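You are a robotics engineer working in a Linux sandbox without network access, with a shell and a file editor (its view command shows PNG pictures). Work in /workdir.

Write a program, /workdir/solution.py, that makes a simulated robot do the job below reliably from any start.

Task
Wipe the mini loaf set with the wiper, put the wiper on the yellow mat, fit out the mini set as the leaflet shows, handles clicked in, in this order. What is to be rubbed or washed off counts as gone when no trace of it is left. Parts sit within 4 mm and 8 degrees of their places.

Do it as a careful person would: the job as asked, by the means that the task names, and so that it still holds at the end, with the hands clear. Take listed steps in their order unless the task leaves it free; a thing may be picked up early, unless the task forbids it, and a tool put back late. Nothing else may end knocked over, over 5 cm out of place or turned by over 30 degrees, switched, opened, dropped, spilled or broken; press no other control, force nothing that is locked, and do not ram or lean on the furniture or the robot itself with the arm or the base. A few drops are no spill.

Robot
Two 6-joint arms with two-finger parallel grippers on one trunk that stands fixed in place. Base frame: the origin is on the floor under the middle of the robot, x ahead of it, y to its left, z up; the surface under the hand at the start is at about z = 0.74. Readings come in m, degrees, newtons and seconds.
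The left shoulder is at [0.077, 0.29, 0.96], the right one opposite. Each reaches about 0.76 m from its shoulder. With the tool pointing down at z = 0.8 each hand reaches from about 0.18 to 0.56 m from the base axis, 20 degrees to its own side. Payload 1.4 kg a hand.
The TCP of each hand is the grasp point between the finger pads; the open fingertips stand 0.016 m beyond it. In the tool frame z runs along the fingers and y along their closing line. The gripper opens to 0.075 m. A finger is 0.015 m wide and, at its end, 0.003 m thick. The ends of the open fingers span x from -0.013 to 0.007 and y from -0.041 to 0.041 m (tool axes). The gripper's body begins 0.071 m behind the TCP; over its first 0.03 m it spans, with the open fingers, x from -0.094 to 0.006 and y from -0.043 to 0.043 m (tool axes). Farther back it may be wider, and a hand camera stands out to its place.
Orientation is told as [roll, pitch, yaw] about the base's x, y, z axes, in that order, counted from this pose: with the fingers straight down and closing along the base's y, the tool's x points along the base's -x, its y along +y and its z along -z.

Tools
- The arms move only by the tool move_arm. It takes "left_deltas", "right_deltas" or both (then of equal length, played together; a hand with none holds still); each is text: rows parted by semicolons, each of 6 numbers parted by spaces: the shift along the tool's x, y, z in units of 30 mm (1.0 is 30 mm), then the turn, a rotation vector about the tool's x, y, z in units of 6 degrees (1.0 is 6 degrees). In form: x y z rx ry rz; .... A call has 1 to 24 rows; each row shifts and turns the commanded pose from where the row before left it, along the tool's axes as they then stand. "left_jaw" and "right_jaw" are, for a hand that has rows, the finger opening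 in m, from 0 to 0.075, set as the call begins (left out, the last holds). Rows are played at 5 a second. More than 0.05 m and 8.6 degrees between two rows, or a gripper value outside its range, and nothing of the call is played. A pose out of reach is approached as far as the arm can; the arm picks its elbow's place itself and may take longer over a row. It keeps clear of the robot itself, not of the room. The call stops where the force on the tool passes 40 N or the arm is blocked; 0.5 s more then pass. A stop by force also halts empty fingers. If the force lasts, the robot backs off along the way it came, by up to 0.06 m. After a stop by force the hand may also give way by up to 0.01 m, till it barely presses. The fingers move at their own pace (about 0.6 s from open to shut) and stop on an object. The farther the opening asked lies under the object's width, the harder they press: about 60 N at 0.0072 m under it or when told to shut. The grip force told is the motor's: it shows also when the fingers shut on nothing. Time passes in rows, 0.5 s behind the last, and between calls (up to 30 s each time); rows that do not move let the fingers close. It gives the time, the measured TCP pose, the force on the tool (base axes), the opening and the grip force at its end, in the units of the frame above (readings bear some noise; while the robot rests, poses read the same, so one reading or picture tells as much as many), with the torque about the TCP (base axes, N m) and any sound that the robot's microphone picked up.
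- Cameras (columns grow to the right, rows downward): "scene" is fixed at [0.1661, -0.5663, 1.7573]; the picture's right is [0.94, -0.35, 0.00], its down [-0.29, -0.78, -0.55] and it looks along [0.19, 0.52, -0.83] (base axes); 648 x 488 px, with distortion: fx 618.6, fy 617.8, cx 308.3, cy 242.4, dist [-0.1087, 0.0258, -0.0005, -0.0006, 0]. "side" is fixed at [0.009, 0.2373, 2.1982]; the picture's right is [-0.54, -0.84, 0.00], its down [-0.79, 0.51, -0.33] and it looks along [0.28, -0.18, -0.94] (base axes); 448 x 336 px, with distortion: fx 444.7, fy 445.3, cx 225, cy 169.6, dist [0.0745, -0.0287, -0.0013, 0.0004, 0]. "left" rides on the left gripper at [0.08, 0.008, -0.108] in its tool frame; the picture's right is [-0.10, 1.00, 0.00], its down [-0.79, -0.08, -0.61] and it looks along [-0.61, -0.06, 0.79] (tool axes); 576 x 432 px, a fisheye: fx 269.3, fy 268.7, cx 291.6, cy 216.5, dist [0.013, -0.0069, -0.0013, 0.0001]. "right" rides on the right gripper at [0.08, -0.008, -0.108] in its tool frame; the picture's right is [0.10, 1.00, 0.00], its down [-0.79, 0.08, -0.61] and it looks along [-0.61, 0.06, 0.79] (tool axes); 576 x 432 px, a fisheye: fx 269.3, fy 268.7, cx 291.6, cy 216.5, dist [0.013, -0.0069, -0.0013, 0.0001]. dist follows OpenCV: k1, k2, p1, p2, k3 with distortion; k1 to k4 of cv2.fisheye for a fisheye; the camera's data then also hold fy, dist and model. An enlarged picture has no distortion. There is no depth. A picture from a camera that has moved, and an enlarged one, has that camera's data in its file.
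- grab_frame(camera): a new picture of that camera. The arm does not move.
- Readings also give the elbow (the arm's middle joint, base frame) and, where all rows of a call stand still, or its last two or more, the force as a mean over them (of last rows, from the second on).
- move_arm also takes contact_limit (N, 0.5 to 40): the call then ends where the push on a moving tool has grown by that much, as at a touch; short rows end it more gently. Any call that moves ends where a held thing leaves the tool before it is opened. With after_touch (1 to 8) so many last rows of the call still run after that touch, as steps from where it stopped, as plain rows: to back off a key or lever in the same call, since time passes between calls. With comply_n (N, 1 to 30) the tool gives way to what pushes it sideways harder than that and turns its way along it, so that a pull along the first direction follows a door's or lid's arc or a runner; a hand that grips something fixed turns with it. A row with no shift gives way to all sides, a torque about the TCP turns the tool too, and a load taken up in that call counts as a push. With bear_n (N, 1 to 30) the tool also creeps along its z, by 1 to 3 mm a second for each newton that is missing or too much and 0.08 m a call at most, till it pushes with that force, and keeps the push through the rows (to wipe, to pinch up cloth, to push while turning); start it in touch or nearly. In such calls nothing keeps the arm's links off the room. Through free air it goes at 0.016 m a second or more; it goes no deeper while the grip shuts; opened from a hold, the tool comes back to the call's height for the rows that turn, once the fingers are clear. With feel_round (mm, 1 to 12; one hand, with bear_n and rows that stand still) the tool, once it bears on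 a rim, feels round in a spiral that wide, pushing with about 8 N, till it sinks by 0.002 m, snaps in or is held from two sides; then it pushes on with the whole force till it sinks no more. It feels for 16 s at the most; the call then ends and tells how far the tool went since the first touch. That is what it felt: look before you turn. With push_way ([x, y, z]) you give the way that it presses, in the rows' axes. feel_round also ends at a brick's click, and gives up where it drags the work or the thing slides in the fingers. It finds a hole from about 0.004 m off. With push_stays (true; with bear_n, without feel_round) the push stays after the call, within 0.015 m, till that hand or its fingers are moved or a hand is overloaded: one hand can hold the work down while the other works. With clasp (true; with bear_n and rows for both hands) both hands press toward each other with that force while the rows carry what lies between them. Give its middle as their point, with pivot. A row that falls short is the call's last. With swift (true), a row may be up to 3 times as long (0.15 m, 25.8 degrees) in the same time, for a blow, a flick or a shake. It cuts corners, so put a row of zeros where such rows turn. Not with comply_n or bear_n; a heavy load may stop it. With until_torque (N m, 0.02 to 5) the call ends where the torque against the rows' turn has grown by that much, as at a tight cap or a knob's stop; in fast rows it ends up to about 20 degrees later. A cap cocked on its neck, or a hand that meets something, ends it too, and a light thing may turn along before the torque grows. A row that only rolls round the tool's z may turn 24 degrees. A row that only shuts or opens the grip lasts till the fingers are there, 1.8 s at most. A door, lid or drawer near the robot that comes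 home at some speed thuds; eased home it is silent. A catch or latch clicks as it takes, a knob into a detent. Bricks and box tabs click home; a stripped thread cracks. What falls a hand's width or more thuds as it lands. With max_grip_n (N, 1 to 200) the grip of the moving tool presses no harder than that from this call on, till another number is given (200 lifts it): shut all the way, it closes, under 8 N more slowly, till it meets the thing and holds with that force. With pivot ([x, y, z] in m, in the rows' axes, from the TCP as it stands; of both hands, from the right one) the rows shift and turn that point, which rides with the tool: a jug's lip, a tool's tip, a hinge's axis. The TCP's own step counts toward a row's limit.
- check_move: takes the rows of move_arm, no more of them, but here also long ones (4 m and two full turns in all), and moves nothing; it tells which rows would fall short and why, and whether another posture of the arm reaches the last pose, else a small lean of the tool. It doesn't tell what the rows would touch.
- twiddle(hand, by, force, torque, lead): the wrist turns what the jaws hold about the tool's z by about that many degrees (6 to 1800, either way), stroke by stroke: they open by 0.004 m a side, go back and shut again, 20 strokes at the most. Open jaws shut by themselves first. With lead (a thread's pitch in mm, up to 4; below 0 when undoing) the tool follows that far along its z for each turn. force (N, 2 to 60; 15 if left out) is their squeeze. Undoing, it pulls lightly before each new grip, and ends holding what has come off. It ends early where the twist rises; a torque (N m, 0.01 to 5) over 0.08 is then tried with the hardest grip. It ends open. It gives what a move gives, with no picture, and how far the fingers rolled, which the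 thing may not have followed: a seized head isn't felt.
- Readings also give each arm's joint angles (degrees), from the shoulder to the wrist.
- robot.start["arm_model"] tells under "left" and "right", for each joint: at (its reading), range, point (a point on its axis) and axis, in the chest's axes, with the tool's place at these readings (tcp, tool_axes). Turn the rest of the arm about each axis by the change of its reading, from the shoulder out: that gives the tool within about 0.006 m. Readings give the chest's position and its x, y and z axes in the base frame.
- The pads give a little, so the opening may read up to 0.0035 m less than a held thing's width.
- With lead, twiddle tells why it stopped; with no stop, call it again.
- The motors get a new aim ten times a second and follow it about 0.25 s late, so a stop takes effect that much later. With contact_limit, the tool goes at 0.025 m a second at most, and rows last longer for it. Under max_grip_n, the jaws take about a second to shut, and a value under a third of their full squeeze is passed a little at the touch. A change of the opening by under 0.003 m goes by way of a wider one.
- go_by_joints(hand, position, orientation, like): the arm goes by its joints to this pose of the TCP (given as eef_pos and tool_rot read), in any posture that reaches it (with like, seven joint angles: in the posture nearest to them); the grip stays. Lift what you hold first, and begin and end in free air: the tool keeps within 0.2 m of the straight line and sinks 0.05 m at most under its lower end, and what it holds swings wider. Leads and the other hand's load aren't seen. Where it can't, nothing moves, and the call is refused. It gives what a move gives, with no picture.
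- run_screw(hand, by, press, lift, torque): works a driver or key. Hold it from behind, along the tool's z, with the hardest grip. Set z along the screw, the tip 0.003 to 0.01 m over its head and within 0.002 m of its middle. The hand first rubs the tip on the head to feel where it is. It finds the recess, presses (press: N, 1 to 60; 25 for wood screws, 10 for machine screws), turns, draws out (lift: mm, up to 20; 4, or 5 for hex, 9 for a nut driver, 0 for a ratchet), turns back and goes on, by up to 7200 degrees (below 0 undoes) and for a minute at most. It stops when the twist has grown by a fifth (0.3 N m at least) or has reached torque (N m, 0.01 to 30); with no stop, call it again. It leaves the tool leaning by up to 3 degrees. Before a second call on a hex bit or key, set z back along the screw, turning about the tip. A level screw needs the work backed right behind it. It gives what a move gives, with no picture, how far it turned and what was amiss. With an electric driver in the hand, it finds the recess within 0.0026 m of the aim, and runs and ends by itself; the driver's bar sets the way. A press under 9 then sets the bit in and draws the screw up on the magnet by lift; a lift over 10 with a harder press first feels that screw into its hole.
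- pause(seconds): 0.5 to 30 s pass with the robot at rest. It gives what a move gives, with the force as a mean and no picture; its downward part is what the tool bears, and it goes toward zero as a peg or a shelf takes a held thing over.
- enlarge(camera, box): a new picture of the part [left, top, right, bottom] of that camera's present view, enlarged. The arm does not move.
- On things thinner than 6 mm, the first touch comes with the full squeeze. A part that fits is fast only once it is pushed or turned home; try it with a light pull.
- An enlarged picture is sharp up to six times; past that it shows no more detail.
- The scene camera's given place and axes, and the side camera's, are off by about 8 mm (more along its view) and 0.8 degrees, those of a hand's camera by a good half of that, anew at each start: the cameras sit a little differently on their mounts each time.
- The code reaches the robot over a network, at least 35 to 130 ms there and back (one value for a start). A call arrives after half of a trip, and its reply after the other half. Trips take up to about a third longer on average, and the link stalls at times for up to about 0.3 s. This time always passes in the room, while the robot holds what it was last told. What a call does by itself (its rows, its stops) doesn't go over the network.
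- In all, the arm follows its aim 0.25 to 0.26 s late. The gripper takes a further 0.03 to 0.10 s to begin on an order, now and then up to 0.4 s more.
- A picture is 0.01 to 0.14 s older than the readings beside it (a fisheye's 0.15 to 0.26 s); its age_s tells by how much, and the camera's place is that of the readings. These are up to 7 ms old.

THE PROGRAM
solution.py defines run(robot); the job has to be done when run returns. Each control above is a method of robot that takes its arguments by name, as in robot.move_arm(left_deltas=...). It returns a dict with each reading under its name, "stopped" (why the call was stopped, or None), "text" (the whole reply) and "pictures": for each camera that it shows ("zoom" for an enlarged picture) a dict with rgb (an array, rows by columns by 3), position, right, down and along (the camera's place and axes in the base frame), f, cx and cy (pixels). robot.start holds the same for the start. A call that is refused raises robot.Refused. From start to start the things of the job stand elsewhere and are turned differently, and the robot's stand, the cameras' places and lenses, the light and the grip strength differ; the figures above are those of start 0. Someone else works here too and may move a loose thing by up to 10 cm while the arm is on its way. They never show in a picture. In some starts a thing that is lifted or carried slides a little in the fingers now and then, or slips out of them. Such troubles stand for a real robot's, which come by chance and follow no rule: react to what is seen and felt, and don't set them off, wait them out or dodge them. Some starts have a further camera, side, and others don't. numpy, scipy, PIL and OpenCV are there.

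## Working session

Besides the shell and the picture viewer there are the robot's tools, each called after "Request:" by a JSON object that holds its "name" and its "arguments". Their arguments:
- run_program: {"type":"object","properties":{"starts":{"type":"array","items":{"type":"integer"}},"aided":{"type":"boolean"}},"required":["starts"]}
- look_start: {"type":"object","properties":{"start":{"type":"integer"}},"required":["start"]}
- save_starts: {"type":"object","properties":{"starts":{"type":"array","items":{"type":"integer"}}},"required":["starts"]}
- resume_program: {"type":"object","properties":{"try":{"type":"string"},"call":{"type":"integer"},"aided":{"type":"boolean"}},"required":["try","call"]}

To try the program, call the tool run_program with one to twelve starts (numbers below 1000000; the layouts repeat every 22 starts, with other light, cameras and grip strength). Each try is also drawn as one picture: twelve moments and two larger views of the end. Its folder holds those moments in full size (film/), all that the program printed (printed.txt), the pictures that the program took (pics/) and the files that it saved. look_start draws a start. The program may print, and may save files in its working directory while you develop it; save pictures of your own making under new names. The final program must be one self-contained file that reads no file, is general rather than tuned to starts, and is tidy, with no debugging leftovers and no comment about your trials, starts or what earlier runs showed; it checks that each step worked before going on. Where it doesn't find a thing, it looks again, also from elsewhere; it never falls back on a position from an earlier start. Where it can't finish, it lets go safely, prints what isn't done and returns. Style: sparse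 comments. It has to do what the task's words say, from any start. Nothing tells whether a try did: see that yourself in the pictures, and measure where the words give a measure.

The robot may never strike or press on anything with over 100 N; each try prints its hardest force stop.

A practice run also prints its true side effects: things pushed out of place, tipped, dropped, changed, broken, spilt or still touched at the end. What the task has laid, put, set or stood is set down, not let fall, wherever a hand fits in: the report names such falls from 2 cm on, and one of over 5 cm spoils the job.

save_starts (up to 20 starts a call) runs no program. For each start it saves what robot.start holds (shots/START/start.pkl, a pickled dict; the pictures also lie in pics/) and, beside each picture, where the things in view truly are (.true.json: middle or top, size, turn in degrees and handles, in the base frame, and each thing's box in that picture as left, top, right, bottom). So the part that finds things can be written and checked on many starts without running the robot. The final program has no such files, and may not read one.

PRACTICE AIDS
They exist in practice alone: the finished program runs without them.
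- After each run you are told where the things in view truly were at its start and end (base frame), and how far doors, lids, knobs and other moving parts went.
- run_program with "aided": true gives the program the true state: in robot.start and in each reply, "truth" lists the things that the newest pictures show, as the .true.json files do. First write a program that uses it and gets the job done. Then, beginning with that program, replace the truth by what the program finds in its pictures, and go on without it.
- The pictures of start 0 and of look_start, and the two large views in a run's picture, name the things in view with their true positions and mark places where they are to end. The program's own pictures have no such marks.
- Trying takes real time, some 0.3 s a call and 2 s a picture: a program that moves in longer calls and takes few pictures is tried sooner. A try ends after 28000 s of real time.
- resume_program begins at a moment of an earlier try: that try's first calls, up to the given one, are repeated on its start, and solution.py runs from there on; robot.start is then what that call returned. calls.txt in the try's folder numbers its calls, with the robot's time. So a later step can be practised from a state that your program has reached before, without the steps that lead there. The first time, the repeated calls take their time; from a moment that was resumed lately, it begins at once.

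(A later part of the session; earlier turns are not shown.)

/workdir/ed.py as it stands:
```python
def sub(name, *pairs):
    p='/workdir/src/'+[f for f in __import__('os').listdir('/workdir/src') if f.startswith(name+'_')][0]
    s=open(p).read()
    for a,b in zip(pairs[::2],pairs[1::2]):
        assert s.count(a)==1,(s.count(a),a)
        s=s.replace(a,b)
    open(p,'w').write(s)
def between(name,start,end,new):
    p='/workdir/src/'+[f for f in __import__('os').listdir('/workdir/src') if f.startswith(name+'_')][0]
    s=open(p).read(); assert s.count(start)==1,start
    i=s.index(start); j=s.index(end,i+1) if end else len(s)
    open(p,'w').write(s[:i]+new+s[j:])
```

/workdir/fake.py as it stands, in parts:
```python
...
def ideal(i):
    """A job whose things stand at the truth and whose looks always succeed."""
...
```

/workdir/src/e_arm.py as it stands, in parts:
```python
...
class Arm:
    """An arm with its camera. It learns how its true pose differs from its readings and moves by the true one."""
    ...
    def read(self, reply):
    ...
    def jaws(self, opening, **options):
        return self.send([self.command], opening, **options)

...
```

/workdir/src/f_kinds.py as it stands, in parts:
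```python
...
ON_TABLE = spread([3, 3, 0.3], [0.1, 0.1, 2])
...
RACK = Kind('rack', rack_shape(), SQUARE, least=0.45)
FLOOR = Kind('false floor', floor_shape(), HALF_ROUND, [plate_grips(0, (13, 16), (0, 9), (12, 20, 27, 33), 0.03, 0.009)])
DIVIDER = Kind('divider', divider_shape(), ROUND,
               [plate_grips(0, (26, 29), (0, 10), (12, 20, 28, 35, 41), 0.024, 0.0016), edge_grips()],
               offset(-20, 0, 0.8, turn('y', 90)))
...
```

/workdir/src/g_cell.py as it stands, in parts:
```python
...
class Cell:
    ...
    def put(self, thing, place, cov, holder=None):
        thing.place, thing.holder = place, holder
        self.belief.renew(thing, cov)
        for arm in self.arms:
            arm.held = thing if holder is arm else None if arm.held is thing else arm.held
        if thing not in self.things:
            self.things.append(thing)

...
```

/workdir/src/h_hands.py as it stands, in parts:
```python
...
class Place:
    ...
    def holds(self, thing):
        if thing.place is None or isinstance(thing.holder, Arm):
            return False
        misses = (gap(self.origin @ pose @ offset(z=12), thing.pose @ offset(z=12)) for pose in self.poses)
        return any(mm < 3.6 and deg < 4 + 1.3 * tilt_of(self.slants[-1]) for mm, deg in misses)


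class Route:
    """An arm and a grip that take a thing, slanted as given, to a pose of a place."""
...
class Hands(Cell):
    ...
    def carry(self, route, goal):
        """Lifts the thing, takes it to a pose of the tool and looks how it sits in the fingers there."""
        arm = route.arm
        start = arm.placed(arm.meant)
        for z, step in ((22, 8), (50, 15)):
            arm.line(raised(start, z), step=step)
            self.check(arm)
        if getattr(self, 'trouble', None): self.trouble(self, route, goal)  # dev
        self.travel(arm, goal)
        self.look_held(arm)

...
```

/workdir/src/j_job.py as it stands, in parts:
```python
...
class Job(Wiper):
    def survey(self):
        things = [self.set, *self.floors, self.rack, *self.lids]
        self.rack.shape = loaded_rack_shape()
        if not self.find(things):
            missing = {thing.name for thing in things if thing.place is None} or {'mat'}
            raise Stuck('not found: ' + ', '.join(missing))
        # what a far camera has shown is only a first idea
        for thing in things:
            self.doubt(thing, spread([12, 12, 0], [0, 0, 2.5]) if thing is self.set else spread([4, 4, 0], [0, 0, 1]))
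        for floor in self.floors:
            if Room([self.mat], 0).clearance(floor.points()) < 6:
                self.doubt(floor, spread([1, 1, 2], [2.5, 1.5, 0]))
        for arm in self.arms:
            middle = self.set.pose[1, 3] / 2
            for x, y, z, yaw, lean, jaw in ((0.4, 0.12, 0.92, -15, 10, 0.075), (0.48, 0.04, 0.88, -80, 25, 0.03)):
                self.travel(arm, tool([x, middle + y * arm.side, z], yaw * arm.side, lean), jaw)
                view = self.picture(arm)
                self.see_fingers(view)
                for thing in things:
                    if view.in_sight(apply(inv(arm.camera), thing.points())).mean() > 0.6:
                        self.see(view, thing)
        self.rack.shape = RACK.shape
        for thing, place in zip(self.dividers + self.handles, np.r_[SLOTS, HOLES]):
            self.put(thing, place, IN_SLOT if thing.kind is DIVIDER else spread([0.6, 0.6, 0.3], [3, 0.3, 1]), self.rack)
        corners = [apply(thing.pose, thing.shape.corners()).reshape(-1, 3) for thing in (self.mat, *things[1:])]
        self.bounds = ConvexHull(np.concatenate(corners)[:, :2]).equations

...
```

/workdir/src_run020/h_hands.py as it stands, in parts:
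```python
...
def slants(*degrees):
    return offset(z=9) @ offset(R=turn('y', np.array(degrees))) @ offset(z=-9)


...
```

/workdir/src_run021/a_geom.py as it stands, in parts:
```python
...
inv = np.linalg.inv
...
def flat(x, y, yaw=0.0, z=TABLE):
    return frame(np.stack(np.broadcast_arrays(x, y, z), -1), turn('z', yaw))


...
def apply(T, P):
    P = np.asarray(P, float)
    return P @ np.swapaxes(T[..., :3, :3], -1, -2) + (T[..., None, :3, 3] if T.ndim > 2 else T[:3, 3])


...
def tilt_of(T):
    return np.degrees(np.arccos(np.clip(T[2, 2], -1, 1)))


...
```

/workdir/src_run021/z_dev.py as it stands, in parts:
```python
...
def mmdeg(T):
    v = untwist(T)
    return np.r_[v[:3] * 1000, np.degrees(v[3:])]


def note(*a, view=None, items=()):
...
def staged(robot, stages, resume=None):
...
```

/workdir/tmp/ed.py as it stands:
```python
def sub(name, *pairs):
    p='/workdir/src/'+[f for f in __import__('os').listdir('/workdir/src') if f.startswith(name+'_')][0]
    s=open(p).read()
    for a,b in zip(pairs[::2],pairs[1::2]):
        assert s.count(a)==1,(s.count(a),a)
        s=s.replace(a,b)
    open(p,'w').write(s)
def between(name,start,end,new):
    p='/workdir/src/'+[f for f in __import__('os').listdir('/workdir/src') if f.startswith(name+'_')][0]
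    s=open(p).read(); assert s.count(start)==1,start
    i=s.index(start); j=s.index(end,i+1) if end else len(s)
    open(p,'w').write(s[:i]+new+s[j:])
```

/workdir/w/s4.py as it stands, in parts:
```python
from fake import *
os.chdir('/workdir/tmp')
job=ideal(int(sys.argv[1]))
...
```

```bash
cd /workdir; cat > tmp/e.py <<'E'
from ed import *
sub('h', "deg < 4 + 1.3 * tilt_of(self.slants[-1]) for", "deg < (10 if thing.kind is DIVIDER else 4) for",
"        if getattr(self, 'trouble', None): self.trouble(self, route, goal)  # dev\n", "")
sub('j', ".mean() > 0.6:", ".mean() > 0.4:")
E
./py tmp/e.py
cat > w/sab.py <<'E'


def truth_of(robot, name):
    names = {'false floor': 'pierced false floor', 'lid': 'mini sliding lid', 'divider': 'tin divider', 'handle': 'carrying handle'}
    return [(np.array(t['centre']) * 1000, t['yaw'], t['tilt']) for t in (robot.truth or []) if t['name'] == names.get(name)]


def sabotage(job, chances, seed, rows=None):
    """Test only: opens the fingers once at some row of a carry."""
    rng, play, state = np.random.default_rng(seed), Arm.play, dict(held=None, left=None)
    rows = rows or {'false floor': 26, 'divider': 32, 'lid': 34, 'handle': 28, 'wiper': 60}

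    def new_play(arm, path, free=True, **options):
        t = arm.held
        if t is not None and state['held'] is not t:
            state['left'] = int(rng.integers(1, rows[t.name])) if rng.random() < chances.get(t.name, 0) and not getattr(t, 'dropped', 0) else None
        if t is not None or not any(a.held for a in job.arms):
            state['held'] = t
        if t is not None and state['left'] is not None:
            k = state['left']
            state['left'] -= len(path)
            if state['left'] < 0:
                state['left'], t.dropped = None, 1
                if k:
                    play(arm, path[:k], False, **options)
                note('SABOTAGE', t.name, mmdeg(inv(flat(0, 0)) @ t.pose))
                arm.jaws(arm.grip_width + (0.03 if t.name == 'wiper' else 0.008))
                arm.jaws(0)
                arm.heard += 'left the tool'
                return False
        return play(arm, path, free, **options)
    Arm.play = new_play
    recover, fit = Job.recover, Job.fit

    def new_recover(self, thing):
        try:
            recover(self, thing)
        finally:
            note('TRUTH', thing.name, 'mine', None if thing.place is None else apply(thing.pose, [0, 0, {'divider': 0.02, 'handle': 0.034, 'lid': 0.015}.get(thing.name, 0.012)]) * 1000,
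                 None if thing.place is None else round(tilt_of(thing.pose)), truth_of(self.robot, thing.name))

    def new_fit(self, things, goal, insert):
        try:
            fit(self, things, goal, insert)
        except Stuck as e:
            note('FAILED', e)
            for t in things:
                if getattr(t, 'dropped', 0) and not t.done and not getattr(t, 'given_up', 0):
                    t.given_up = 1
            goal.failed = 1
    plan = Job.plan
    Job.plan = lambda self, thing, *a: Route(np.inf, self.set) if getattr(thing, 'given_up', 0) or thing.place is None else plan(self, thing, *a)
    Job.recover, Job.fit = new_recover, new_fit


def seed_of(robot):
    return int(abs(robot.start['pictures']['scene']['position'][0]) * 1e6)
E
cat > w/r2.py <<'E'


def run(robot):
    seed = seed_of(robot)
    staged(robot, ['survey', lambda job: sabotage(job, {'false floor': 0.7, 'divider': 0.55, 'lid': 0.7, 'handle': 0.7}, seed), 'fit_floors', 'fit_dividers', 'fit_lids', 'fit_handles', 'withdraw'])
E
cat > w/s5.py <<'E'
from fake import *
exec(open('/workdir/w/sab.py').read())
os.chdir('/workdir/tmp')
job=ideal(int(sys.argv[1]))
def tr(views,thing,last,seats):
    job.put(thing,flat(0.35,0.05,10)@thing.kind.rest,ON_TABLE); return True
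job.trace=tr
sabotage(job, {'false floor': 0.7, 'divider': 0.55, 'lid': 0.7, 'handle': 0.7}, 1)
for st in sys.argv[2:]:
    getattr(job,st)()
E
./py w/s5.py 13 fit_floors fit_dividers fit_lids fit_handles 2>&1 | grep -E "ROUTE|SAB|FAIL|SITS|Error|Trace|line |TRUTH" | cut -c1-200 | head -60
```

```text
0 0s ROUTE false floor left [0.3, 0.3, 0.3] direct from [349.  74. 740.] -3 tip [ 0.  0. 13.] dir [ 0.   -0.45 -0.89] slant 0 0 to [ 0.  98.   7.5] 0
11 16s SABOTAGE false floor [539.02 157.99  38.31   0.04   0.18  -0.02]
21 28s TRUTH false floor mine [350.  50. 752.] 0 []
21 28s ROUTE false floor left [0.3] direct from [350.  50. 740.] 10 tip [ 0.  0. 13.] dir [ 0.   -0.45 -0.89] slant 0 0 to [ 0.  98.   7.5] 0
40 54s SITS false floor [0. 0. 0. 0. 0. 0.]
40 54s ROUTE false floor left [1.3, 1.3] direct from [349. 163. 740.] 10 tip [ 0.  0. 13.] dir [ 0.   -0.45 -0.89] slant 0 3 to [0.  0.  7.5] 0
58 75s SITS false floor [0. 0. 0. 0. 0. 0.]
58 75s ROUTE false floor right [1.7] direct from [358. -50. 740.] 13 tip [ 0.  0. 13.] dir [ 0.    0.54 -0.84] slant 0 0 to [  0.  -98.    7.5] 0
76 109s SITS false floor [0. 0. 0. 0. 0. 0.]
76 109s ROUTE divider right [11.6, 12.0, 17.3] stand from [ 522. -174.  744.] 0 tip [ 0.  0. 26.] dir [ 0.    0.57 -0.82] slant 0 0 to [  0.  -98.   13.5] 0
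84 122s SABOTAGE divider [544.64 -92.07  82.15   0.15  -2.18   0.02]
94 134s TRUTH divider mine [350.   50.  740.8] 90 []
94 134s ROUTE none
94 134s FAILED a divider does not go to its place
94 134s ROUTE divider right [inf, 6.4, 11.7] direct from [ 560. -174.  744.] 0 tip [ 0.  0. 26.] dir [ 0.    0.66 -0.75] slant 0 3 to [ 0.   0.  13.5] 0
121 173s SITS divider [0. 0. 0. 0. 0. 0.]
121 173s ROUTE divider right [inf, 7.4] direct from [ 598. -174.  744.] 0 tip [ 0.  0. 26.] dir [ 0.    0.66 -0.75] slant 6 0 to [  0.  -98.   13.5] 0
130 190s SABOTAGE divider [ 601.66 -173.95   34.94    0.01   -6.78    0.02]
140 199s TRUTH divider mine [350.   50.  740.8] 90 []
140 199s ROUTE none
140 199s FAILED a divider does not go to its place
140 199s ROUTE none
140 199s FAILED a lid does not go to its place
140 199s ROUTE none
140 199s FAILED a lid does not go to its place
140 199s ROUTE none
140 199s FAILED a lid does not go to its place
140 199s ROUTE handle right [5.0, 2.3] direct from [ 560. -286.  744.] 0 tip [-1.41  7.07 53.53] dir [ 0.62  0.56 -0.56] slant 0 0 to [  0.  151.9  24.7] 0
157 221s SITS handle [0. 0. 0. 0. 0. 0.]
157 221s ROUTE handle right [0.1] direct from [ 560. -244.  744.] 0 tip [ 5.85  3.42 51.2 ] dir [ 0.47  0.3  -0.83] slant 0 0 to [   0.  -151.9   24.7] 0
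162 229s SABOTAGE handle [ 564.95 -244.74   20.34    0.09   -1.12    0.4 ]
172 239s TRUTH handle mine [349.79  51.17 744.75] 84 []
172 239s ROUTE none
172 239s FAILED a handle does not go to its place
```

```bash
cd /workdir; cat w/sab.py w/r2.py > tmp/entry.py; ./mk tmp/entry.py
```

```text
2213 solution.py
```

Request:
{"name": "run_program", "arguments": {"starts": [23,24,26,28,29,33,35,36,37,39,40,43], "aided": true}}

```text
start 23: the program ran to its end; ended at 2545 s after 1486 calls; force stops 0; side effects: none; picture: runs/022_start23/film.png
truly, at the start (base frame, m): wiper middle [0.384, -0.216, 0.751]; mini loaf set middle [0.54, 0.06, 0.772], turned -90.0 degrees; yellow mat top [0.385, -0.218, 0.744], turned -90.0 degrees; pierced false floor middle [0.354, 0.171, 0.752], turned -86.0 degrees; tin divider middle [0.522, -0.174, 0.764], turned -90.0 degrees; mini sliding lid middle [0.324, 0.307, 0.755], turned -176.0 degrees; pierced false floor middle [0.361, 0.059, 0.752], turned -96.0 degrees; tin divider middle [0.56, -0.174, 0.764], turned -90.0 degrees; mini sliding lid middle [0.452, 0.339, 0.755], turned 179.0 degrees; pierced false floor middle [0.339, -0.039, 0.752], turned -89.0 degrees; tin divider middle [0.598, -0.174, 0.764], turned -90.0 degrees; mini sliding lid middle [0.658, 0.372, 0.755], turned 179.0 degrees; carrying handle middle [0.56, -0.244, 0.778], turned -90.0 degrees; carrying handle middle [0.56, -0.286, 0.778], turned -90.0 degrees; red spacer middle [0.325, -0.565, 0.752], turned 180.0 degrees; five-hole plate middle [0.385, -0.435, 0.748], turned -65.0 degrees
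truly, at the end (base frame, m): wiper middle [0.384, -0.216, 0.751]; mini loaf set middle [0.43, 0.026, 0.777], turned -62.0 degrees; yellow mat top [0.385, -0.218, 0.744], turned -90.0 degrees; mini sliding lid middle [0.427, 0.028, 0.81], turned -62.0 degrees; mini sliding lid middle [0.381, 0.114, 0.803], turned -62.0 degrees; mini sliding lid middle [0.473, -0.059, 0.818], turned -62.0 degrees; carrying handle middle [0.536, -0.094, 0.785], turned -90.0 degrees; carrying handle middle [0.514, 0.236, 0.748], turned 58.0 degrees; red spacer middle [0.325, -0.565, 0.752], turned 180.0 degrees; short silver post middle [0.37, -0.625, 0.771], turned 180.0 degrees; five-hole plate middle [0.385, -0.435, 0.748], turned -65.0 degrees; plain silver cup middle [0.318, -0.8, 0.753], turned 180.0 degrees; fluted gold cup middle [0.394, -0.8, 0.753], turned 180.0 degrees
END withdraw

start 24: the program ran to its end; ended at 1047 s after 498 calls; force stops 0; side effects: none; picture: runs/022_start24/film.png
truly, at the start (base frame, m): wiper middle [0.384, -0.216, 0.751]; mini loaf set middle [0.54, 0.06, 0.772], turned -90.0 degrees; yellow mat top [0.385, -0.218, 0.744], turned -90.0 degrees; pierced false floor middle [0.344, 0.151, 0.752], turned -89.0 degrees; tin divider middle [0.522, -0.174, 0.764], turned -90.0 degrees; mini sliding lid middle [0.338, 0.292, 0.755], turned -177.0 degrees; pierced false floor middle [0.36, 0.054, 0.752], turned -100.0 degrees; tin divider middle [0.56, -0.174, 0.764], turned -90.0 degrees; mini sliding lid middle [0.457, 0.331, 0.755], turned -175.0 degrees; pierced false floor middle [0.35, -0.044, 0.752], turned 86.0 degrees; tin divider middle [0.598, -0.174, 0.764], turned -90.0 degrees; mini sliding lid middle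 [0.709, 0.343, 0.755], turned 80.0 degrees; carrying handle middle [0.56, -0.244, 0.778], turned -90.0 degrees; carrying handle middle [0.56, -0.286, 0.778], turned -90.0 degrees; red spacer middle [0.325, -0.565, 0.752], turned 180.0 degrees; five-hole plate middle [0.385, -0.435, 0.748], turned -65.0 degrees
truly, at the end (base frame, m): wiper middle [0.384, -0.216, 0.751]; mini loaf set middle [0.541, 0.06, 0.772], turned -90.0 degrees; yellow mat top [0.385, -0.218, 0.744], turned -90.0 degrees; pierced false floor middle [0.54, 0.06, 0.76], turned -90.0 degrees; tin divider middle [0.492, -0.174, 0.754], turned -86.0 degrees; mini sliding lid middle [0.54, 0.059, 0.805], turned -90.0 degrees; mini sliding lid middle [0.541, 0.158, 0.805], turned -90.0 degrees; pierced false floor middle [0.543, -0.037, 0.76], turned 89.0 degrees; tin divider middle [0.542, -0.037, 0.775], turned -91.0 degrees; mini sliding lid middle [0.54, -0.039, 0.805], turned -90.0 degrees; carrying handle middle [0.541, -0.092, 0.798], turned -90.0 degrees; carrying handle middle [0.542, 0.212, 0.798], turned -90.0 degrees; red spacer middle [0.325, -0.565, 0.752], turned 180.0 degrees; short silver post middle [0.37, -0.625, 0.771], turned 180.0 degrees; five-hole plate middle [0.385, -0.435, 0.748], turned -65.0 degrees; plain silver cup middle [0.318, -0.8, 0.753], turned 180.0 degrees
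END withdraw

start 26: the program ran to its end; ended at 998 s after 478 calls; force stops 0; side effects: none; picture: runs/022_start26/film.png
truly, at the start (base frame, m): wiper middle [0.384, -0.266, 0.751]; mini loaf set middle [0.54, 0.01, 0.772], turned -90.0 degrees; yellow mat top [0.385, -0.268, 0.744], turned -90.0 degrees; pierced false floor middle [0.343, 0.106, 0.752], turned -95.0 degrees; tin divider middle [0.522, -0.224, 0.764], turned -90.0 degrees; mini sliding lid middle [0.342, 0.256, 0.755], turned 174.0 degrees; pierced false floor middle [0.336, 0.023, 0.752], turned -91.0 degrees; tin divider middle [0.56, -0.224, 0.764], turned -90.0 degrees; mini sliding lid middle [0.465, 0.285, 0.755], turned 174.0 degrees; pierced false floor middle [0.352, -0.066, 0.752], turned -87.0 degrees; tin divider middle [0.598, -0.224, 0.764], turned -90.0 degrees; mini sliding lid middle [0.581, 0.284, 0.755], turned -176.0 degrees; carrying handle middle [0.56, -0.294, 0.778], turned -90.0 degrees; carrying handle middle [0.56, -0.336, 0.778], turned -90.0 degrees; five-hole plate middle [0.385, -0.485, 0.748], turned -65.0 degrees; red spacer middle [0.325, -0.615, 0.752], turned 180.0 degrees
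truly, at the end (base frame, m): wiper middle [0.384, -0.266, 0.751]; mini loaf set middle [0.541, 0.01, 0.772], turned -90.0 degrees; yellow mat top [0.385, -0.268, 0.744], turned -90.0 degrees; pierced false floor middle [0.541, 0.107, 0.76], turned -90.0 degrees; tin divider middle [0.477, -0.201, 0.745], turned -110.0 degrees; mini sliding lid middle [0.54, 0.108, 0.805], turned -90.0 degrees; pierced false floor middle [0.54, 0.008, 0.76], turned -90.0 degrees; tin divider middle [0.56, -0.162, 0.751], turned -96.0 degrees; mini sliding lid middle [0.541, 0.009, 0.805], turned -90.0 degrees; pierced false floor middle [0.541, -0.088, 0.76], turned -90.0 degrees; tin divider middle [0.573, -0.224, 0.759], turned -96.0 degrees; mini sliding lid middle [0.541, -0.088, 0.805], turned -90.0 degrees; carrying handle middle [0.564, -0.244, 0.763], turned -97.0 degrees; carrying handle middle [0.541, 0.162, 0.798], turned -90.0 degrees; red spacer middle [0.325, -0.615, 0.752], turned 180.0 degrees; five-hole plate middle [0.385, -0.485, 0.748], turned -65.0 degrees
END withdraw

start 28: the program ran to its end; ended at 877 s after 449 calls; force stops 0; side effects: none; picture: runs/022_start28/film.png
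truly, at the start (base frame, m): wiper middle [0.384, -0.166, 0.751]; mini loaf set middle [0.54, 0.11, 0.772], turned -90.0 degrees; yellow mat top [0.385, -0.168, 0.744], turned -90.0 degrees; pierced false floor middle [0.355, 0.211, 0.752], turned -94.0 degrees; tin divider middle [0.522, -0.124, 0.764], turned -90.0 degrees; mini sliding lid middle [0.335, 0.35, 0.755], turned 169.0 degrees; pierced false floor middle [0.362, 0.118, 0.752], turned -88.0 degrees; tin divider middle [0.56, -0.124, 0.764], turned -90.0 degrees; mini sliding lid middle [0.465, 0.389, 0.755], turned 174.0 degrees; pierced false floor middle [0.346, 0.016, 0.752], turned -92.0 degrees; tin divider middle [0.598, -0.124, 0.764], turned -90.0 degrees; mini sliding lid middle [0.574, 0.386, 0.755], turned -180.0 degrees; carrying handle middle [0.56, -0.194, 0.778], turned -90.0 degrees; carrying handle middle [0.56, -0.236, 0.778], turned -90.0 degrees; red spacer middle [0.325, -0.515, 0.752], turned 180.0 degrees; five-hole plate middle [0.385, -0.385, 0.748], turned -65.0 degrees
truly, at the end (base frame, m): wiper middle [0.384, -0.166, 0.751]; mini loaf set middle [0.542, 0.11, 0.772], turned -90.0 degrees; yellow mat top [0.385, -0.168, 0.744], turned -90.0 degrees; pierced false floor middle [0.54, 0.011, 0.76], turned -90.0 degrees; tin divider middle [0.544, 0.207, 0.775], turned -90.0 degrees; mini sliding lid middle [0.541, 0.208, 0.805], turned -90.0 degrees; pierced false floor middle [0.542, 0.11, 0.76], turned -90.0 degrees; tin divider middle [0.541, -0.116, 0.759], turned -92.0 degrees; mini sliding lid middle [0.541, 0.11, 0.805], turned -90.0 degrees; pierced false floor middle [0.543, 0.207, 0.76], turned -90.0 degrees; tin divider middle [0.541, 0.013, 0.775],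 turned -90.0 degrees; mini sliding lid middle [0.541, 0.012, 0.805], turned -90.0 degrees; carrying handle middle [0.542, 0.262, 0.798], turned -90.0 degrees; carrying handle middle [0.542, -0.042, 0.798], turned -90.0 degrees; red spacer middle [0.325, -0.515, 0.752], turned 180.0 degrees; short silver post middle [0.37, -0.575, 0.771], turned 180.0 degrees
END withdraw

start 29: the program ran to its end; ended at 1601 s after 883 calls; force stops 0; side effects: none; picture: runs/022_start29/film.png
truly, at the start (base frame, m): wiper middle [0.384, -0.216, 0.751]; mini loaf set middle [0.54, 0.06, 0.772], turned -90.0 degrees; yellow mat top [0.385, -0.218, 0.744], turned -90.0 degrees; pierced false floor middle [0.338, 0.139, 0.752], turned 95.0 degrees; tin divider middle [0.522, -0.174, 0.764], turned -90.0 degrees; mini sliding lid middle [0.325, 0.337, 0.755], turned 174.0 degrees; pierced false floor middle [0.35, 0.053, 0.752], turned -95.0 degrees; tin divider middle [0.56, -0.174, 0.764], turned -90.0 degrees; mini sliding lid middle [0.451, 0.324, 0.755], turned -172.0 degrees; pierced false floor middle [0.349, -0.036, 0.752], turned -90.0 degrees; tin divider middle [0.598, -0.174, 0.764], turned -90.0 degrees; mini sliding lid middle [0.588, 0.353, 0.755], turned -179.0 degrees; carrying handle middle [0.56, -0.244, 0.778], turned -90.0 degrees; carrying handle middle [0.56, -0.286, 0.778], turned -90.0 degrees; red spacer middle [0.325, -0.565, 0.752], turned 180.0 degrees; five-hole plate middle [0.385, -0.435, 0.748], turned -65.0 degrees
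truly, at the end (base frame, m): wiper middle [0.384, -0.216, 0.751]; mini loaf set middle [0.541, 0.058, 0.772], turned -90.0 degrees; yellow mat top [0.385, -0.218, 0.744], turned -90.0 degrees; mini sliding lid middle [0.54, 0.156, 0.805], turned -90.0 degrees; mini sliding lid middle [0.54, 0.057, 0.805], turned -90.0 degrees; tin divider middle [0.587, -0.187, 0.759], turned -91.0 degrees; mini sliding lid middle [0.54, -0.039, 0.805], turned -90.0 degrees; carrying handle middle [0.529, -0.12, 0.78], turned 107.0 degrees; carrying handle middle [0.541, 0.21, 0.798], turned -90.0 degrees; red spacer middle [0.325, -0.565, 0.752], turned 180.0 degrees; short silver post middle [0.37, -0.625, 0.771], turned 180.0 degrees; five-hole plate middle [0.385, -0.435, 0.748], turned -65.0 degrees; plain silver cup middle [0.318, -0.8, 0.753], turned 180.0 degrees; fluted gold cup middle [0.394, -0.8, 0.753], turned 180.0 degrees; plain silver cup middle [0.318, -0.875, 0.753], turned -167.0 degrees
END withdraw

start 33: the program ran to its end; ended at 687 s after 355 calls; force stops 0; side effects: none; picture: runs/022_start33/film.png
truly, at the start (base frame, m): wiper middle [0.384, -0.116, 0.751]; mini loaf set middle [0.54, 0.16, 0.772], turned -90.0 degrees; yellow mat top [0.385, -0.118, 0.744], turned -90.0 degrees; pierced false floor middle [0.367, 0.255, 0.752], turned -92.0 degrees; tin divider middle [0.522, -0.074, 0.764], turned -90.0 degrees; mini sliding lid middle [0.316, 0.433, 0.755], turned 178.0 degrees; pierced false floor middle [0.329, 0.161, 0.752], turned 98.0 degrees; tin divider middle [0.56, -0.074, 0.764], turned -90.0 degrees; mini sliding lid middle [0.462, 0.421, 0.755], turned 178.0 degrees; pierced false floor middle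 [0.357, 0.044, 0.752], turned -90.0 degrees; tin divider middle [0.598, -0.074, 0.764], turned -90.0 degrees; mini sliding lid middle [0.578, 0.446, 0.755], turned 178.0 degrees; carrying handle middle [0.56, -0.144, 0.778], turned -90.0 degrees; carrying handle middle [0.56, -0.186, 0.778], turned -90.0 degrees; red spacer middle [0.325, -0.465, 0.752], turned 180.0 degrees; short silver post middle [0.37, -0.525, 0.771], turned 180.0 degrees
truly, at the end (base frame, m): wiper middle [0.384, -0.116, 0.751]; mini loaf set middle [0.542, 0.158, 0.772], turned -90.0 degrees; yellow mat top [0.385, -0.118, 0.744], turned -90.0 degrees; pierced false floor middle [0.367, 0.255, 0.752], turned -92.0 degrees; tin divider middle [0.522, -0.074, 0.764], turned -90.0 degrees; mini sliding lid middle [0.541, 0.159, 0.805], turned -90.0 degrees; pierced false floor middle [0.543, 0.159, 0.76], turned 90.0 degrees; tin divider middle [0.56, -0.074, 0.764], turned -90.0 degrees; mini sliding lid middle [0.541, 0.256, 0.805], turned -90.0 degrees; pierced false floor middle [0.365, 0.015, 0.755], turned -141.0 degrees; tin divider middle [0.598, -0.074, 0.764], turned -90.0 degrees; mini sliding lid middle [0.541, 0.06, 0.805], turned -90.0 degrees; carrying handle middle [0.542, 0.31, 0.798], turned -90.0 degrees; carrying handle middle [0.542, 0.006, 0.798], turned -90.0 degrees; red spacer middle [0.325, -0.465, 0.752], turned 180.0 degrees; short silver post middle [0.37, -0.525, 0.771], turned 180.0 degrees
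END withdraw

start 35: the program ran to its end; ended at 1228 s after 611 calls; force stops 0; side effects: none; picture: runs/022_start35/film.png
truly, at the start (base frame, m): wiper middle [0.384, -0.216, 0.751]; mini loaf set middle [0.54, 0.06, 0.772], turned -90.0 degrees; yellow mat top [0.385, -0.218, 0.744], turned -90.0 degrees; pierced false floor middle [0.349, 0.163, 0.752], turned -80.0 degrees; tin divider middle [0.522, -0.174, 0.764], turned -90.0 degrees; mini sliding lid middle [0.327, 0.321, 0.755], turned -177.0 degrees; pierced false floor middle [0.349, 0.074, 0.752], turned -93.0 degrees; tin divider middle [0.56, -0.174, 0.764], turned -90.0 degrees; mini sliding lid middle [0.447, 0.35, 0.755], turned -176.0 degrees; pierced false floor middle [0.358, -0.05, 0.752], turned -77.0 degrees; tin divider middle [0.598, -0.174, 0.764], turned -90.0 degrees; mini sliding lid middle [0.578, 0.345, 0.755], turned -173.0 degrees; carrying handle middle [0.56, -0.244, 0.778], turned -90.0 degrees; carrying handle middle [0.56, -0.286, 0.778], turned -90.0 degrees; red spacer middle [0.325, -0.565, 0.752], turned 180.0 degrees; five-hole plate middle [0.385, -0.435, 0.748], turned -65.0 degrees
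truly, at the end (base frame, m): wiper middle [0.384, -0.216, 0.751]; mini loaf set middle [0.542, 0.06, 0.772], turned -90.0 degrees; yellow mat top [0.385, -0.218, 0.744], turned -90.0 degrees; tin divider middle [0.547, -0.112, 0.762], turned -97.0 degrees; mini sliding lid middle [0.541, 0.157, 0.805], turned -90.0 degrees; mini sliding lid middle [0.541, 0.059, 0.805], turned -90.0 degrees; tin divider middle [0.541, -0.038, 0.775], turned -90.0 degrees; mini sliding lid middle [0.541, -0.038, 0.805], turned -90.0 degrees; carrying handle middle [0.541, -0.092, 0.798], turned -90.0 degrees; carrying handle middle [0.664, 0.104, 0.78], turned 174.0 degrees; red spacer middle [0.325, -0.565, 0.752], turned 180.0 degrees; short silver post middle [0.37, -0.625, 0.771], turned 180.0 degrees; five-hole plate middle [0.385, -0.435, 0.748], turned -65.0 degrees; plain silver cup middle [0.318, -0.8, 0.753], turned 180.0 degrees; fluted gold cup middle [0.394, -0.8, 0.753], turned 180.0 degrees; plain silver cup middle [0.318, -0.875, 0.753], turned -167.0 degrees
END withdraw

start 36: the program ran to its end; ended at 1053 s after 515 calls; force stops 0; side effects: none; picture: runs/022_start36/film.png
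truly, at the start (base frame, m): wiper middle [0.384, -0.216, 0.751]; mini loaf set middle [0.54, 0.06, 0.772], turned -90.0 degrees; yellow mat top [0.385, -0.218, 0.744], turned -90.0 degrees; pierced false floor middle [0.358, 0.15, 0.752], turned -84.0 degrees; tin divider middle [0.522, -0.174, 0.764], turned -90.0 degrees; mini sliding lid middle [0.337, 0.291, 0.755], turned 178.0 degrees; pierced false floor middle [0.342, 0.066, 0.752], turned -84.0 degrees; tin divider middle [0.56, -0.174, 0.764], turned -90.0 degrees; mini sliding lid middle [0.456, 0.334, 0.755], turned 171.0 degrees; pierced false floor middle [0.354, -0.024, 0.752], turned -102.0 degrees; tin divider middle [0.598, -0.174, 0.764], turned -90.0 degrees; mini sliding lid middle [0.573, 0.346, 0.755], turned 176.0 degrees; carrying handle middle [0.56, -0.244, 0.778], turned -90.0 degrees; carrying handle middle [0.56, -0.286, 0.778], turned -90.0 degrees; red spacer middle [0.325, -0.565, 0.752], turned 180.0 degrees; five-hole plate middle [0.385, -0.435, 0.748], turned -65.0 degrees
truly, at the end (base frame, m): wiper middle [0.384, -0.216, 0.751]; mini loaf set middle [0.541, 0.061, 0.772], turned -90.0 degrees; yellow mat top [0.385, -0.218, 0.744], turned -90.0 degrees; pierced false floor middle [0.541, -0.037, 0.76], turned -91.0 degrees; tin divider middle [0.54, 0.16, 0.775], turned -90.0 degrees; mini sliding lid middle [0.54, 0.158, 0.805], turned -90.0 degrees; pierced false floor middle [0.541, 0.16, 0.76], turned -90.0 degrees; tin divider middle [0.545, 0.06, 0.775], turned -90.0 degrees; mini sliding lid middle [0.541, 0.062, 0.805], turned -90.0 degrees; pierced false floor middle [0.544, 0.063, 0.76], turned -90.0 degrees; tin divider middle [0.542, -0.036, 0.775],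 turned -91.0 degrees; mini sliding lid middle [0.541, -0.036, 0.805], turned -90.0 degrees; carrying handle middle [0.542, -0.091, 0.798], turned -90.0 degrees; carrying handle middle [0.58, 0.193, 0.805], turned -65.0 degrees; red spacer middle [0.325, -0.565, 0.752], turned 180.0 degrees; short silver post middle [0.37, -0.625, 0.771], turned 180.0 degrees
END withdraw

start 37: the program ran to its end; ended at 1298 s after 753 calls; force stops 0; side effects: none; picture: runs/022_start37/film.png
truly, at the start (base frame, m): wiper middle [0.384, -0.216, 0.751]; mini loaf set middle [0.54, 0.06, 0.772], turned -90.0 degrees; yellow mat top [0.385, -0.218, 0.744], turned -90.0 degrees; pierced false floor middle [0.358, 0.147, 0.752], turned -83.0 degrees; tin divider middle [0.522, -0.174, 0.764], turned -90.0 degrees; mini sliding lid middle [0.324, 0.317, 0.755], turned 159.0 degrees; pierced false floor middle [0.353, 0.046, 0.752], turned -93.0 degrees; tin divider middle [0.56, -0.174, 0.764], turned -90.0 degrees; mini sliding lid middle [0.453, 0.357, 0.755], turned 180.0 degrees; pierced false floor middle [0.345, -0.036, 0.752], turned -91.0 degrees; tin divider middle [0.598, -0.174, 0.764], turned -90.0 degrees; mini sliding lid middle [0.579, 0.329, 0.755], turned -178.0 degrees; carrying handle middle [0.56, -0.244, 0.778], turned -90.0 degrees; carrying handle middle [0.56, -0.286, 0.778], turned -90.0 degrees; red spacer middle [0.325, -0.565, 0.752], turned 180.0 degrees; five-hole plate middle [0.385, -0.435, 0.748], turned -65.0 degrees
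truly, at the end (base frame, m): wiper middle [0.384, -0.216, 0.751]; mini loaf set middle [0.541, 0.058, 0.772], turned -90.0 degrees; yellow mat top [0.385, -0.218, 0.744], turned -90.0 degrees; pierced false floor middle [0.543, -0.041, 0.76], turned -90.0 degrees; tin divider middle [0.523, -0.173, 0.764], turned -90.0 degrees; mini sliding lid middle [0.541, 0.156, 0.805], turned -90.0 degrees; pierced false floor middle [0.54, 0.058, 0.76], turned -90.0 degrees; tin divider middle [0.539, 0.059, 0.775], turned -89.0 degrees; mini sliding lid middle [0.541, 0.058, 0.805], turned -90.0 degrees; pierced false floor middle [0.542, 0.156, 0.76], turned -90.0 degrees; tin divider middle [0.542, -0.039, 0.775], turned -90.0 degrees; mini sliding lid middle [0.541, -0.039, 0.805], turned -90.0 degrees; carrying handle middle [0.541, -0.094, 0.798], turned -90.0 degrees; carrying handle middle [0.542, 0.21, 0.798], turned -90.0 degrees; red spacer middle [0.325, -0.565, 0.752], turned 180.0 degrees; short silver post middle [0.37, -0.625, 0.771], turned 180.0 degrees
END withdraw

start 39: the program ran to its end; ended at 1344 s after 608 calls; force stops 0; side effects: none; picture: runs/022_start39/film.png
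truly, at the start (base frame, m): wiper middle [0.384, -0.266, 0.751]; mini loaf set middle [0.54, 0.01, 0.772], turned -90.0 degrees; yellow mat top [0.385, -0.268, 0.744], turned -90.0 degrees; pierced false floor middle [0.344, 0.094, 0.752], turned -78.0 degrees; tin divider middle [0.522, -0.224, 0.764], turned -90.0 degrees; mini sliding lid middle [0.33, 0.267, 0.755], turned -8.0 degrees; pierced false floor middle [0.358, 0.01, 0.752], turned -91.0 degrees; tin divider middle [0.56, -0.224, 0.764], turned -90.0 degrees; mini sliding lid middle [0.448, 0.298, 0.755], turned 179.0 degrees; pierced false floor middle [0.351, -0.123, 0.754], turned -56.0 degrees; tin divider middle [0.598, -0.224, 0.764], turned -90.0 degrees; mini sliding lid middle [0.558, 0.276, 0.755], turned -176.0 degrees; carrying handle middle [0.56, -0.294, 0.778], turned -90.0 degrees; carrying handle middle [0.56, -0.336, 0.778], turned -90.0 degrees; five-hole plate middle [0.385, -0.485, 0.748], turned -65.0 degrees; red spacer middle [0.325, -0.615, 0.752], turned 180.0 degrees
truly, at the end (base frame, m): wiper middle [0.384, -0.266, 0.751]; mini loaf set middle [0.542, 0.01, 0.772], turned -90.0 degrees; yellow mat top [0.385, -0.268, 0.744], turned -90.0 degrees; pierced false floor middle [0.542, -0.088, 0.76], turned -90.0 degrees; mini sliding lid middle [0.539, 0.108, 0.805], turned -90.0 degrees; mini sliding lid middle [0.54, 0.01, 0.805], turned -90.0 degrees; tin divider middle [0.63, -0.186, 0.751], turned -84.0 degrees; mini sliding lid middle [0.541, -0.088, 0.805], turned -90.0 degrees; carrying handle middle [0.541, -0.142, 0.798], turned -90.0 degrees; carrying handle middle [0.617, 0.084, 0.792], turned -112.0 degrees; red spacer middle [0.325, -0.615, 0.752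], turned 180.0 degrees; five-hole plate middle [0.385, -0.485, 0.748], turned -65.0 degrees; short silver post middle [0.37, -0.675, 0.771], turned 180.0 degrees; plain silver cup middle [0.318, -0.85, 0.753], turned 180.0 degrees
END withdraw

start 40: the program ran to its end; ended at 953 s after 448 calls; force stops 0; side effects: none; picture: runs/022_start40/film.png
truly, at the start (base frame, m): wiper middle [0.384, -0.266, 0.751]; mini loaf set middle [0.54, 0.01, 0.772], turned -90.0 degrees; yellow mat top [0.385, -0.268, 0.744], turned -90.0 degrees; pierced false floor middle [0.361, 0.114, 0.752], turned -84.0 degrees; tin divider middle [0.522, -0.224, 0.764], turned -90.0 degrees; mini sliding lid middle [0.327, 0.258, 0.755], turned 175.0 degrees; pierced false floor middle [0.349, 0.023, 0.752], turned -95.0 degrees; tin divider middle [0.56, -0.224, 0.764], turned -90.0 degrees; mini sliding lid middle [0.465, 0.285, 0.755], turned 179.0 degrees; pierced false floor middle [0.344, -0.08, 0.752], turned -97.0 degrees; tin divider middle [0.598, -0.224, 0.764], turned -90.0 degrees; mini sliding lid middle [0.59, 0.284, 0.755], turned -175.0 degrees; carrying handle middle [0.56, -0.294, 0.778], turned -90.0 degrees; carrying handle middle [0.56, -0.336, 0.778], turned -90.0 degrees; five-hole plate middle [0.385, -0.485, 0.748], turned -65.0 degrees; red spacer middle [0.325, -0.615, 0.752], turned 180.0 degrees
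truly, at the end (base frame, m): wiper middle [0.384, -0.266, 0.751]; mini loaf set middle [0.542, 0.01, 0.772], turned -90.0 degrees; yellow mat top [0.385, -0.268, 0.744], turned -90.0 degrees; pierced false floor middle [0.36, 0.115, 0.752], turned -83.0 degrees; mini sliding lid middle [0.541, 0.108, 0.805], turned -90.0 degrees; tin divider middle [0.56, -0.224, 0.764], turned -90.0 degrees; mini sliding lid middle [0.541, 0.01, 0.805], turned -90.0 degrees; tin divider middle [0.598, -0.224, 0.764], turned -90.0 degrees; mini sliding lid middle [0.541, -0.088, 0.805], turned -90.0 degrees; carrying handle middle [0.58, -0.52, 0.747], turned -83.0 degrees; carrying handle middle [0.606, 0.182, 0.745], turned -101.0 degrees; red spacer middle [0.325, -0.615, 0.752], turned 180.0 degrees; five-hole plate middle [0.385, -0.485, 0.748], turned -65.0 degrees; short silver post middle [0.37, -0.675, 0.771], turned 180.0 degrees; plain silver cup middle [0.318, -0.85, 0.753], turned 180.0 degrees
END withdraw

start 43: the program ran to its end; ended at 967 s after 511 calls; force stops 0; side effects: none; picture: runs/022_start43/film.png
truly, at the start (base frame, m): wiper middle [0.384, -0.216, 0.751]; mini loaf set middle [0.54, 0.06, 0.772], turned -90.0 degrees; yellow mat top [0.385, -0.218, 0.744], turned -90.0 degrees; pierced false floor middle [0.341, 0.146, 0.752], turned -87.0 degrees; tin divider middle [0.522, -0.174, 0.764], turned -90.0 degrees; mini sliding lid middle [0.324, 0.342, 0.755], turned 22.0 degrees; pierced false floor middle [0.361, 0.066, 0.752], turned -94.0 degrees; tin divider middle [0.56, -0.174, 0.764], turned -90.0 degrees; mini sliding lid middle [0.455, 0.325, 0.755], turned -178.0 degrees; pierced false floor middle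 [0.354, -0.069, 0.754], turned -67.0 degrees; tin divider middle [0.598, -0.174, 0.764], turned -90.0 degrees; mini sliding lid middle [0.58, 0.338, 0.755], turned 176.0 degrees; carrying handle middle [0.56, -0.244, 0.778], turned -90.0 degrees; carrying handle middle [0.56, -0.286, 0.778], turned -90.0 degrees; red spacer middle [0.325, -0.565, 0.752], turned -180.0 degrees; five-hole plate middle [0.385, -0.435, 0.748], turned -65.0 degrees
truly, at the end (base frame, m): wiper middle [0.384, -0.216, 0.751]; mini loaf set middle [0.542, 0.06, 0.772], turned -90.0 degrees; yellow mat top [0.385, -0.218, 0.744], turned -90.0 degrees; pierced false floor middle [0.541, 0.157, 0.76], turned -90.0 degrees; tin divider middle [0.541, 0.157, 0.775], turned -90.0 degrees; mini sliding lid middle [0.541, 0.158, 0.805], turned -90.0 degrees; pierced false floor middle [0.543, 0.06, 0.76], turned -90.0 degrees; tin divider middle [0.542, 0.059, 0.775], turned -90.0 degrees; mini sliding lid middle [0.541, 0.059, 0.805], turned -90.0 degrees; pierced false floor middle [0.544, -0.038, 0.76], turned -90.0 degrees; tin divider middle [0.544, -0.04, 0.775], turned -90.0 degrees; mini sliding lid middle [0.541, -0.039, 0.805], turned -90.0 degrees; carrying handle middle [0.542, -0.092, 0.798], turned -90.0 degrees; carrying handle middle [0.542, 0.212, 0.798], turned -90.0 degrees; red spacer middle [0.325, -0.565, 0.752], turned -180.0 degrees; short silver post middle [0.37, -0.625, 0.771], turned -180.0 degrees
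END withdraw
```

```bash
cd /workdir; cat > w/sablog.py <<'E'
import sys,re,glob
run=sys.argv[1]; kind=sys.argv[2]
for f in sorted(glob.glob(f'/workdir/runs/{int(run):03d}_start*/log.txt')):
    s=f.split('start')[1].split('/')[0]
    L=open(f).read().split('\n')
    act=False
    for l in L:
        if kind not in l and not (act and ('ROUTE none' in l)): continue
        l=re.sub(r'array\(|\)|\s\s+',' ',l)
        if 'SABOTAGE' in l or 'SLIPPED' in l and not act: act=True; print(s,l[:100])
        elif 'TRUTH' in l:
            m=re.match(r'(\d+) .*mine (None|\[.*?\]) (\S+) (.*)',l)
            if m.group(2)=='None': print('   ',m.group(1),'LOST',m.group(4)[:150]); continue
            mine=[float(x) for x in m.group(2)[1:-1].split()]
            ts=[([float(x) for x in a.split(',')],y,t) for a,y,t in re.findall(r'\[([-\d., ]+)\] *, ([-\d.]+), (\d+)',m.group(4))]
            if ts:
                b=min(ts,key=lambda t:sum((u-v)**2 for u,v in zip(t[0],mine)))
                print('   ',m.group(1),'mine',[round(v) for v in mine],m.group(3),'true',[round(v) for v in b[0]],b[1],b[2],'ERR' if sum((u-v)**2 for u,v in zip(b[0],mine))>100 else '')
            else: print('   ',m.group(1),'mine',mine,'no truth')
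        elif act and ('FAILED' in l or 'SITS' in l): act=False; print('      ->',l[:40])
E
python3 w/sablog.py 22 "false floor"
```

```text
23 38 105s SABOTAGE false floor [341.82 -37.19 8.42 -0.26 0.01 1.6 ]
    50 mine [342, -36, 752] 0 true [339, -39, 752] -89.0 0 
      -> 73 184s SITS false floor [ 0.54 -0.5 0.5
24 88 200s SABOTAGE false floor [341.13 158.39 34.73 0.07 0.21 1.02]
    100 mine [341, 158, 752] 0 true [345, 152, 752] -89.0 0 
      -> 123 274s SITS false floor [0.98 0.14 0.2
24 136 300s SLIPPED false floor 0.0001 [482.1 -12.75 856.07]
    149 mine [368, -28, 752] 1 true [371, -34, 752] 87.0 0 
    172 mine [313, -60, 752] 0 true [316, -67, 752] 87.0 0 
24 187 473s SABOTAGE false floor [536.9 -32.56 33.61 -0.34 0.25 -0.34]
    200 mine [537, -32, 761] 0 true [540, -39, 760] 90.0 0 
      -> 200 493s SITS false floor [-0.09 1.34 0.
28 63 140s SABOTAGE false floor [371.74 118.48 73.25 -1.48 -2.97 1.72]
    75 mine [372, 117, 752] 0 true [374, 112, 752] -90.0 0 
      -> 98 216s SITS false floor [ 0.74 0.58 0.5
28 107 230s SABOTAGE false floor [354.2 216.43 36.7 0.19 -0.04 -3.79]
    119 mine [354, 216, 753] 0 true [356, 210, 752] -94.0 0 
      -> 144 313s SITS false floor [-0.12 0.69 0.
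29 43 110s SABOTAGE false floor [535.74 161.29 55.83 -0.04 0.41 0.29]
    55 mine [539, 163, 761] 0 true [542, 159, 760] 90.0 0 
      -> 55 125s SITS false floor [ 1.27 0.88 1.1
29 97 226s SABOTAGE false floor [536.15 -33.73 14.23 -0.12 0.27 0.09]
    110 mine [538, -34, 761] 0 true [540, -38, 760] -90.0 0 
      -> 110 246s SITS false floor [ 1.01 0.02 1.
33 40 103s SABOTAGE false floor [484.78 127.16 105.78 -1.19 -5.12 -0.35]
    53 mine [524, 95, 829] 83 true [365, 15, 755] -141.0 2 ERR
      -> 53 123s FAILED a false floor does not go
33 61 167s SABOTAGE false floor [328.58 161.48 8.67 -0.05 -0.22 8.45]
    73 mine [329, 162, 752] 0 true [330, 161, 752] 98.0 0 
      -> 96 241s SITS false floor [ 1.5 -0.01 0.4
35 40 102s SABOTAGE false floor [527.39 113.22 113.86 -1.21 -5.36 2.56]
    53 mine [530, 112, 808] 5 true [531, 111, 808] -87.0 4 
      -> 77 183s SITS false floor [-0.27 0.53 0.5
35 113 240s SABOTAGE false floor [430.15 120.48 109.75 3.39 -5.08 6.85]
    127 mine [408, 112, 784] 30 true [410, 112, 784] -92.0 30 
      -> 154 337s SITS false floor [-0.69 0.77 0.
36 39 108s SABOTAGE false floor [337.13 66.22 36.23 -0.29 -0.05 6.06]
    51 mine [336, 67, 752] 0 true [343, 65, 752] -84.0 0 
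      -> 75 185s SITS false floor [-0.56 1.07 0.6
36 89 207s SABOTAGE false floor [534.68 61.51 40.25 0.05 0.11 0.18]
    101 mine [535, 61, 761] 0 true [541, 60, 760] -90.0 0 
      -> 101 223s SITS false floor [ 1.38 -0.87 1
36 119 287s SABOTAGE false floor [531.64 -36.65 14.72 -0.13 0.35 0.15]
    132 mine [533, -37, 760] 0 true [540, -38, 760] -90.0 0 
      -> 132 308s SITS false floor [-0.27 -0.55 0
37 39 104s SABOTAGE false floor [344.46 -33.12 50.83 -0.15 0.03 -1.23]
    51 mine [345, -33, 752] 0 true [347, -36, 752] -91.0 0 
      -> 74 182s SITS false floor [ 1.15 -0.19 0.
37 84 199s SABOTAGE false floor [541.67 60.25 91.34 -0.88 -2.32 -0.11]
    96 mine [537, 60, 760] 0 true [538, 59, 760] -90.0 0 
      -> 96 214s SITS false floor [ 1.75 1.22 0.9
39 44 109s SABOTAGE false floor [539.37 108.93 60.91 0.24 0.2 0.14]
    56 mine [539, 108, 760] 0 true [538, 108, 760] -90.0 0 
      -> 56 124s SITS false floor [-2.2 0.31 0.46
39 92 213s SABOTAGE false floor [416.6 70.63 106.95 3.4 -4.69 9.13]
    104 mine [399, 64, 781] 27 true [398, 64, 781] -86.0 27 
      -> 127 290s SITS false floor [ 0.85 -0.15 0
40 41 106s SABOTAGE false floor [491.19 14.73 113.11 -2.07 -5.06 -2.97]
    56 mine [513, 8, 788] 25 true [511, 10, 788] -90.0 26 
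      -> 56 137s FAILED a false floor does not go
43 66 147s SABOTAGE false floor [537.51 57.39 117.5 -1.56 -6.98 -0.78]
    78 mine [542, 61, 761] 0 true [539, 59, 760] -90.0 0 
      -> 78 163s SITS false floor [0.99 1.49 1.29
```

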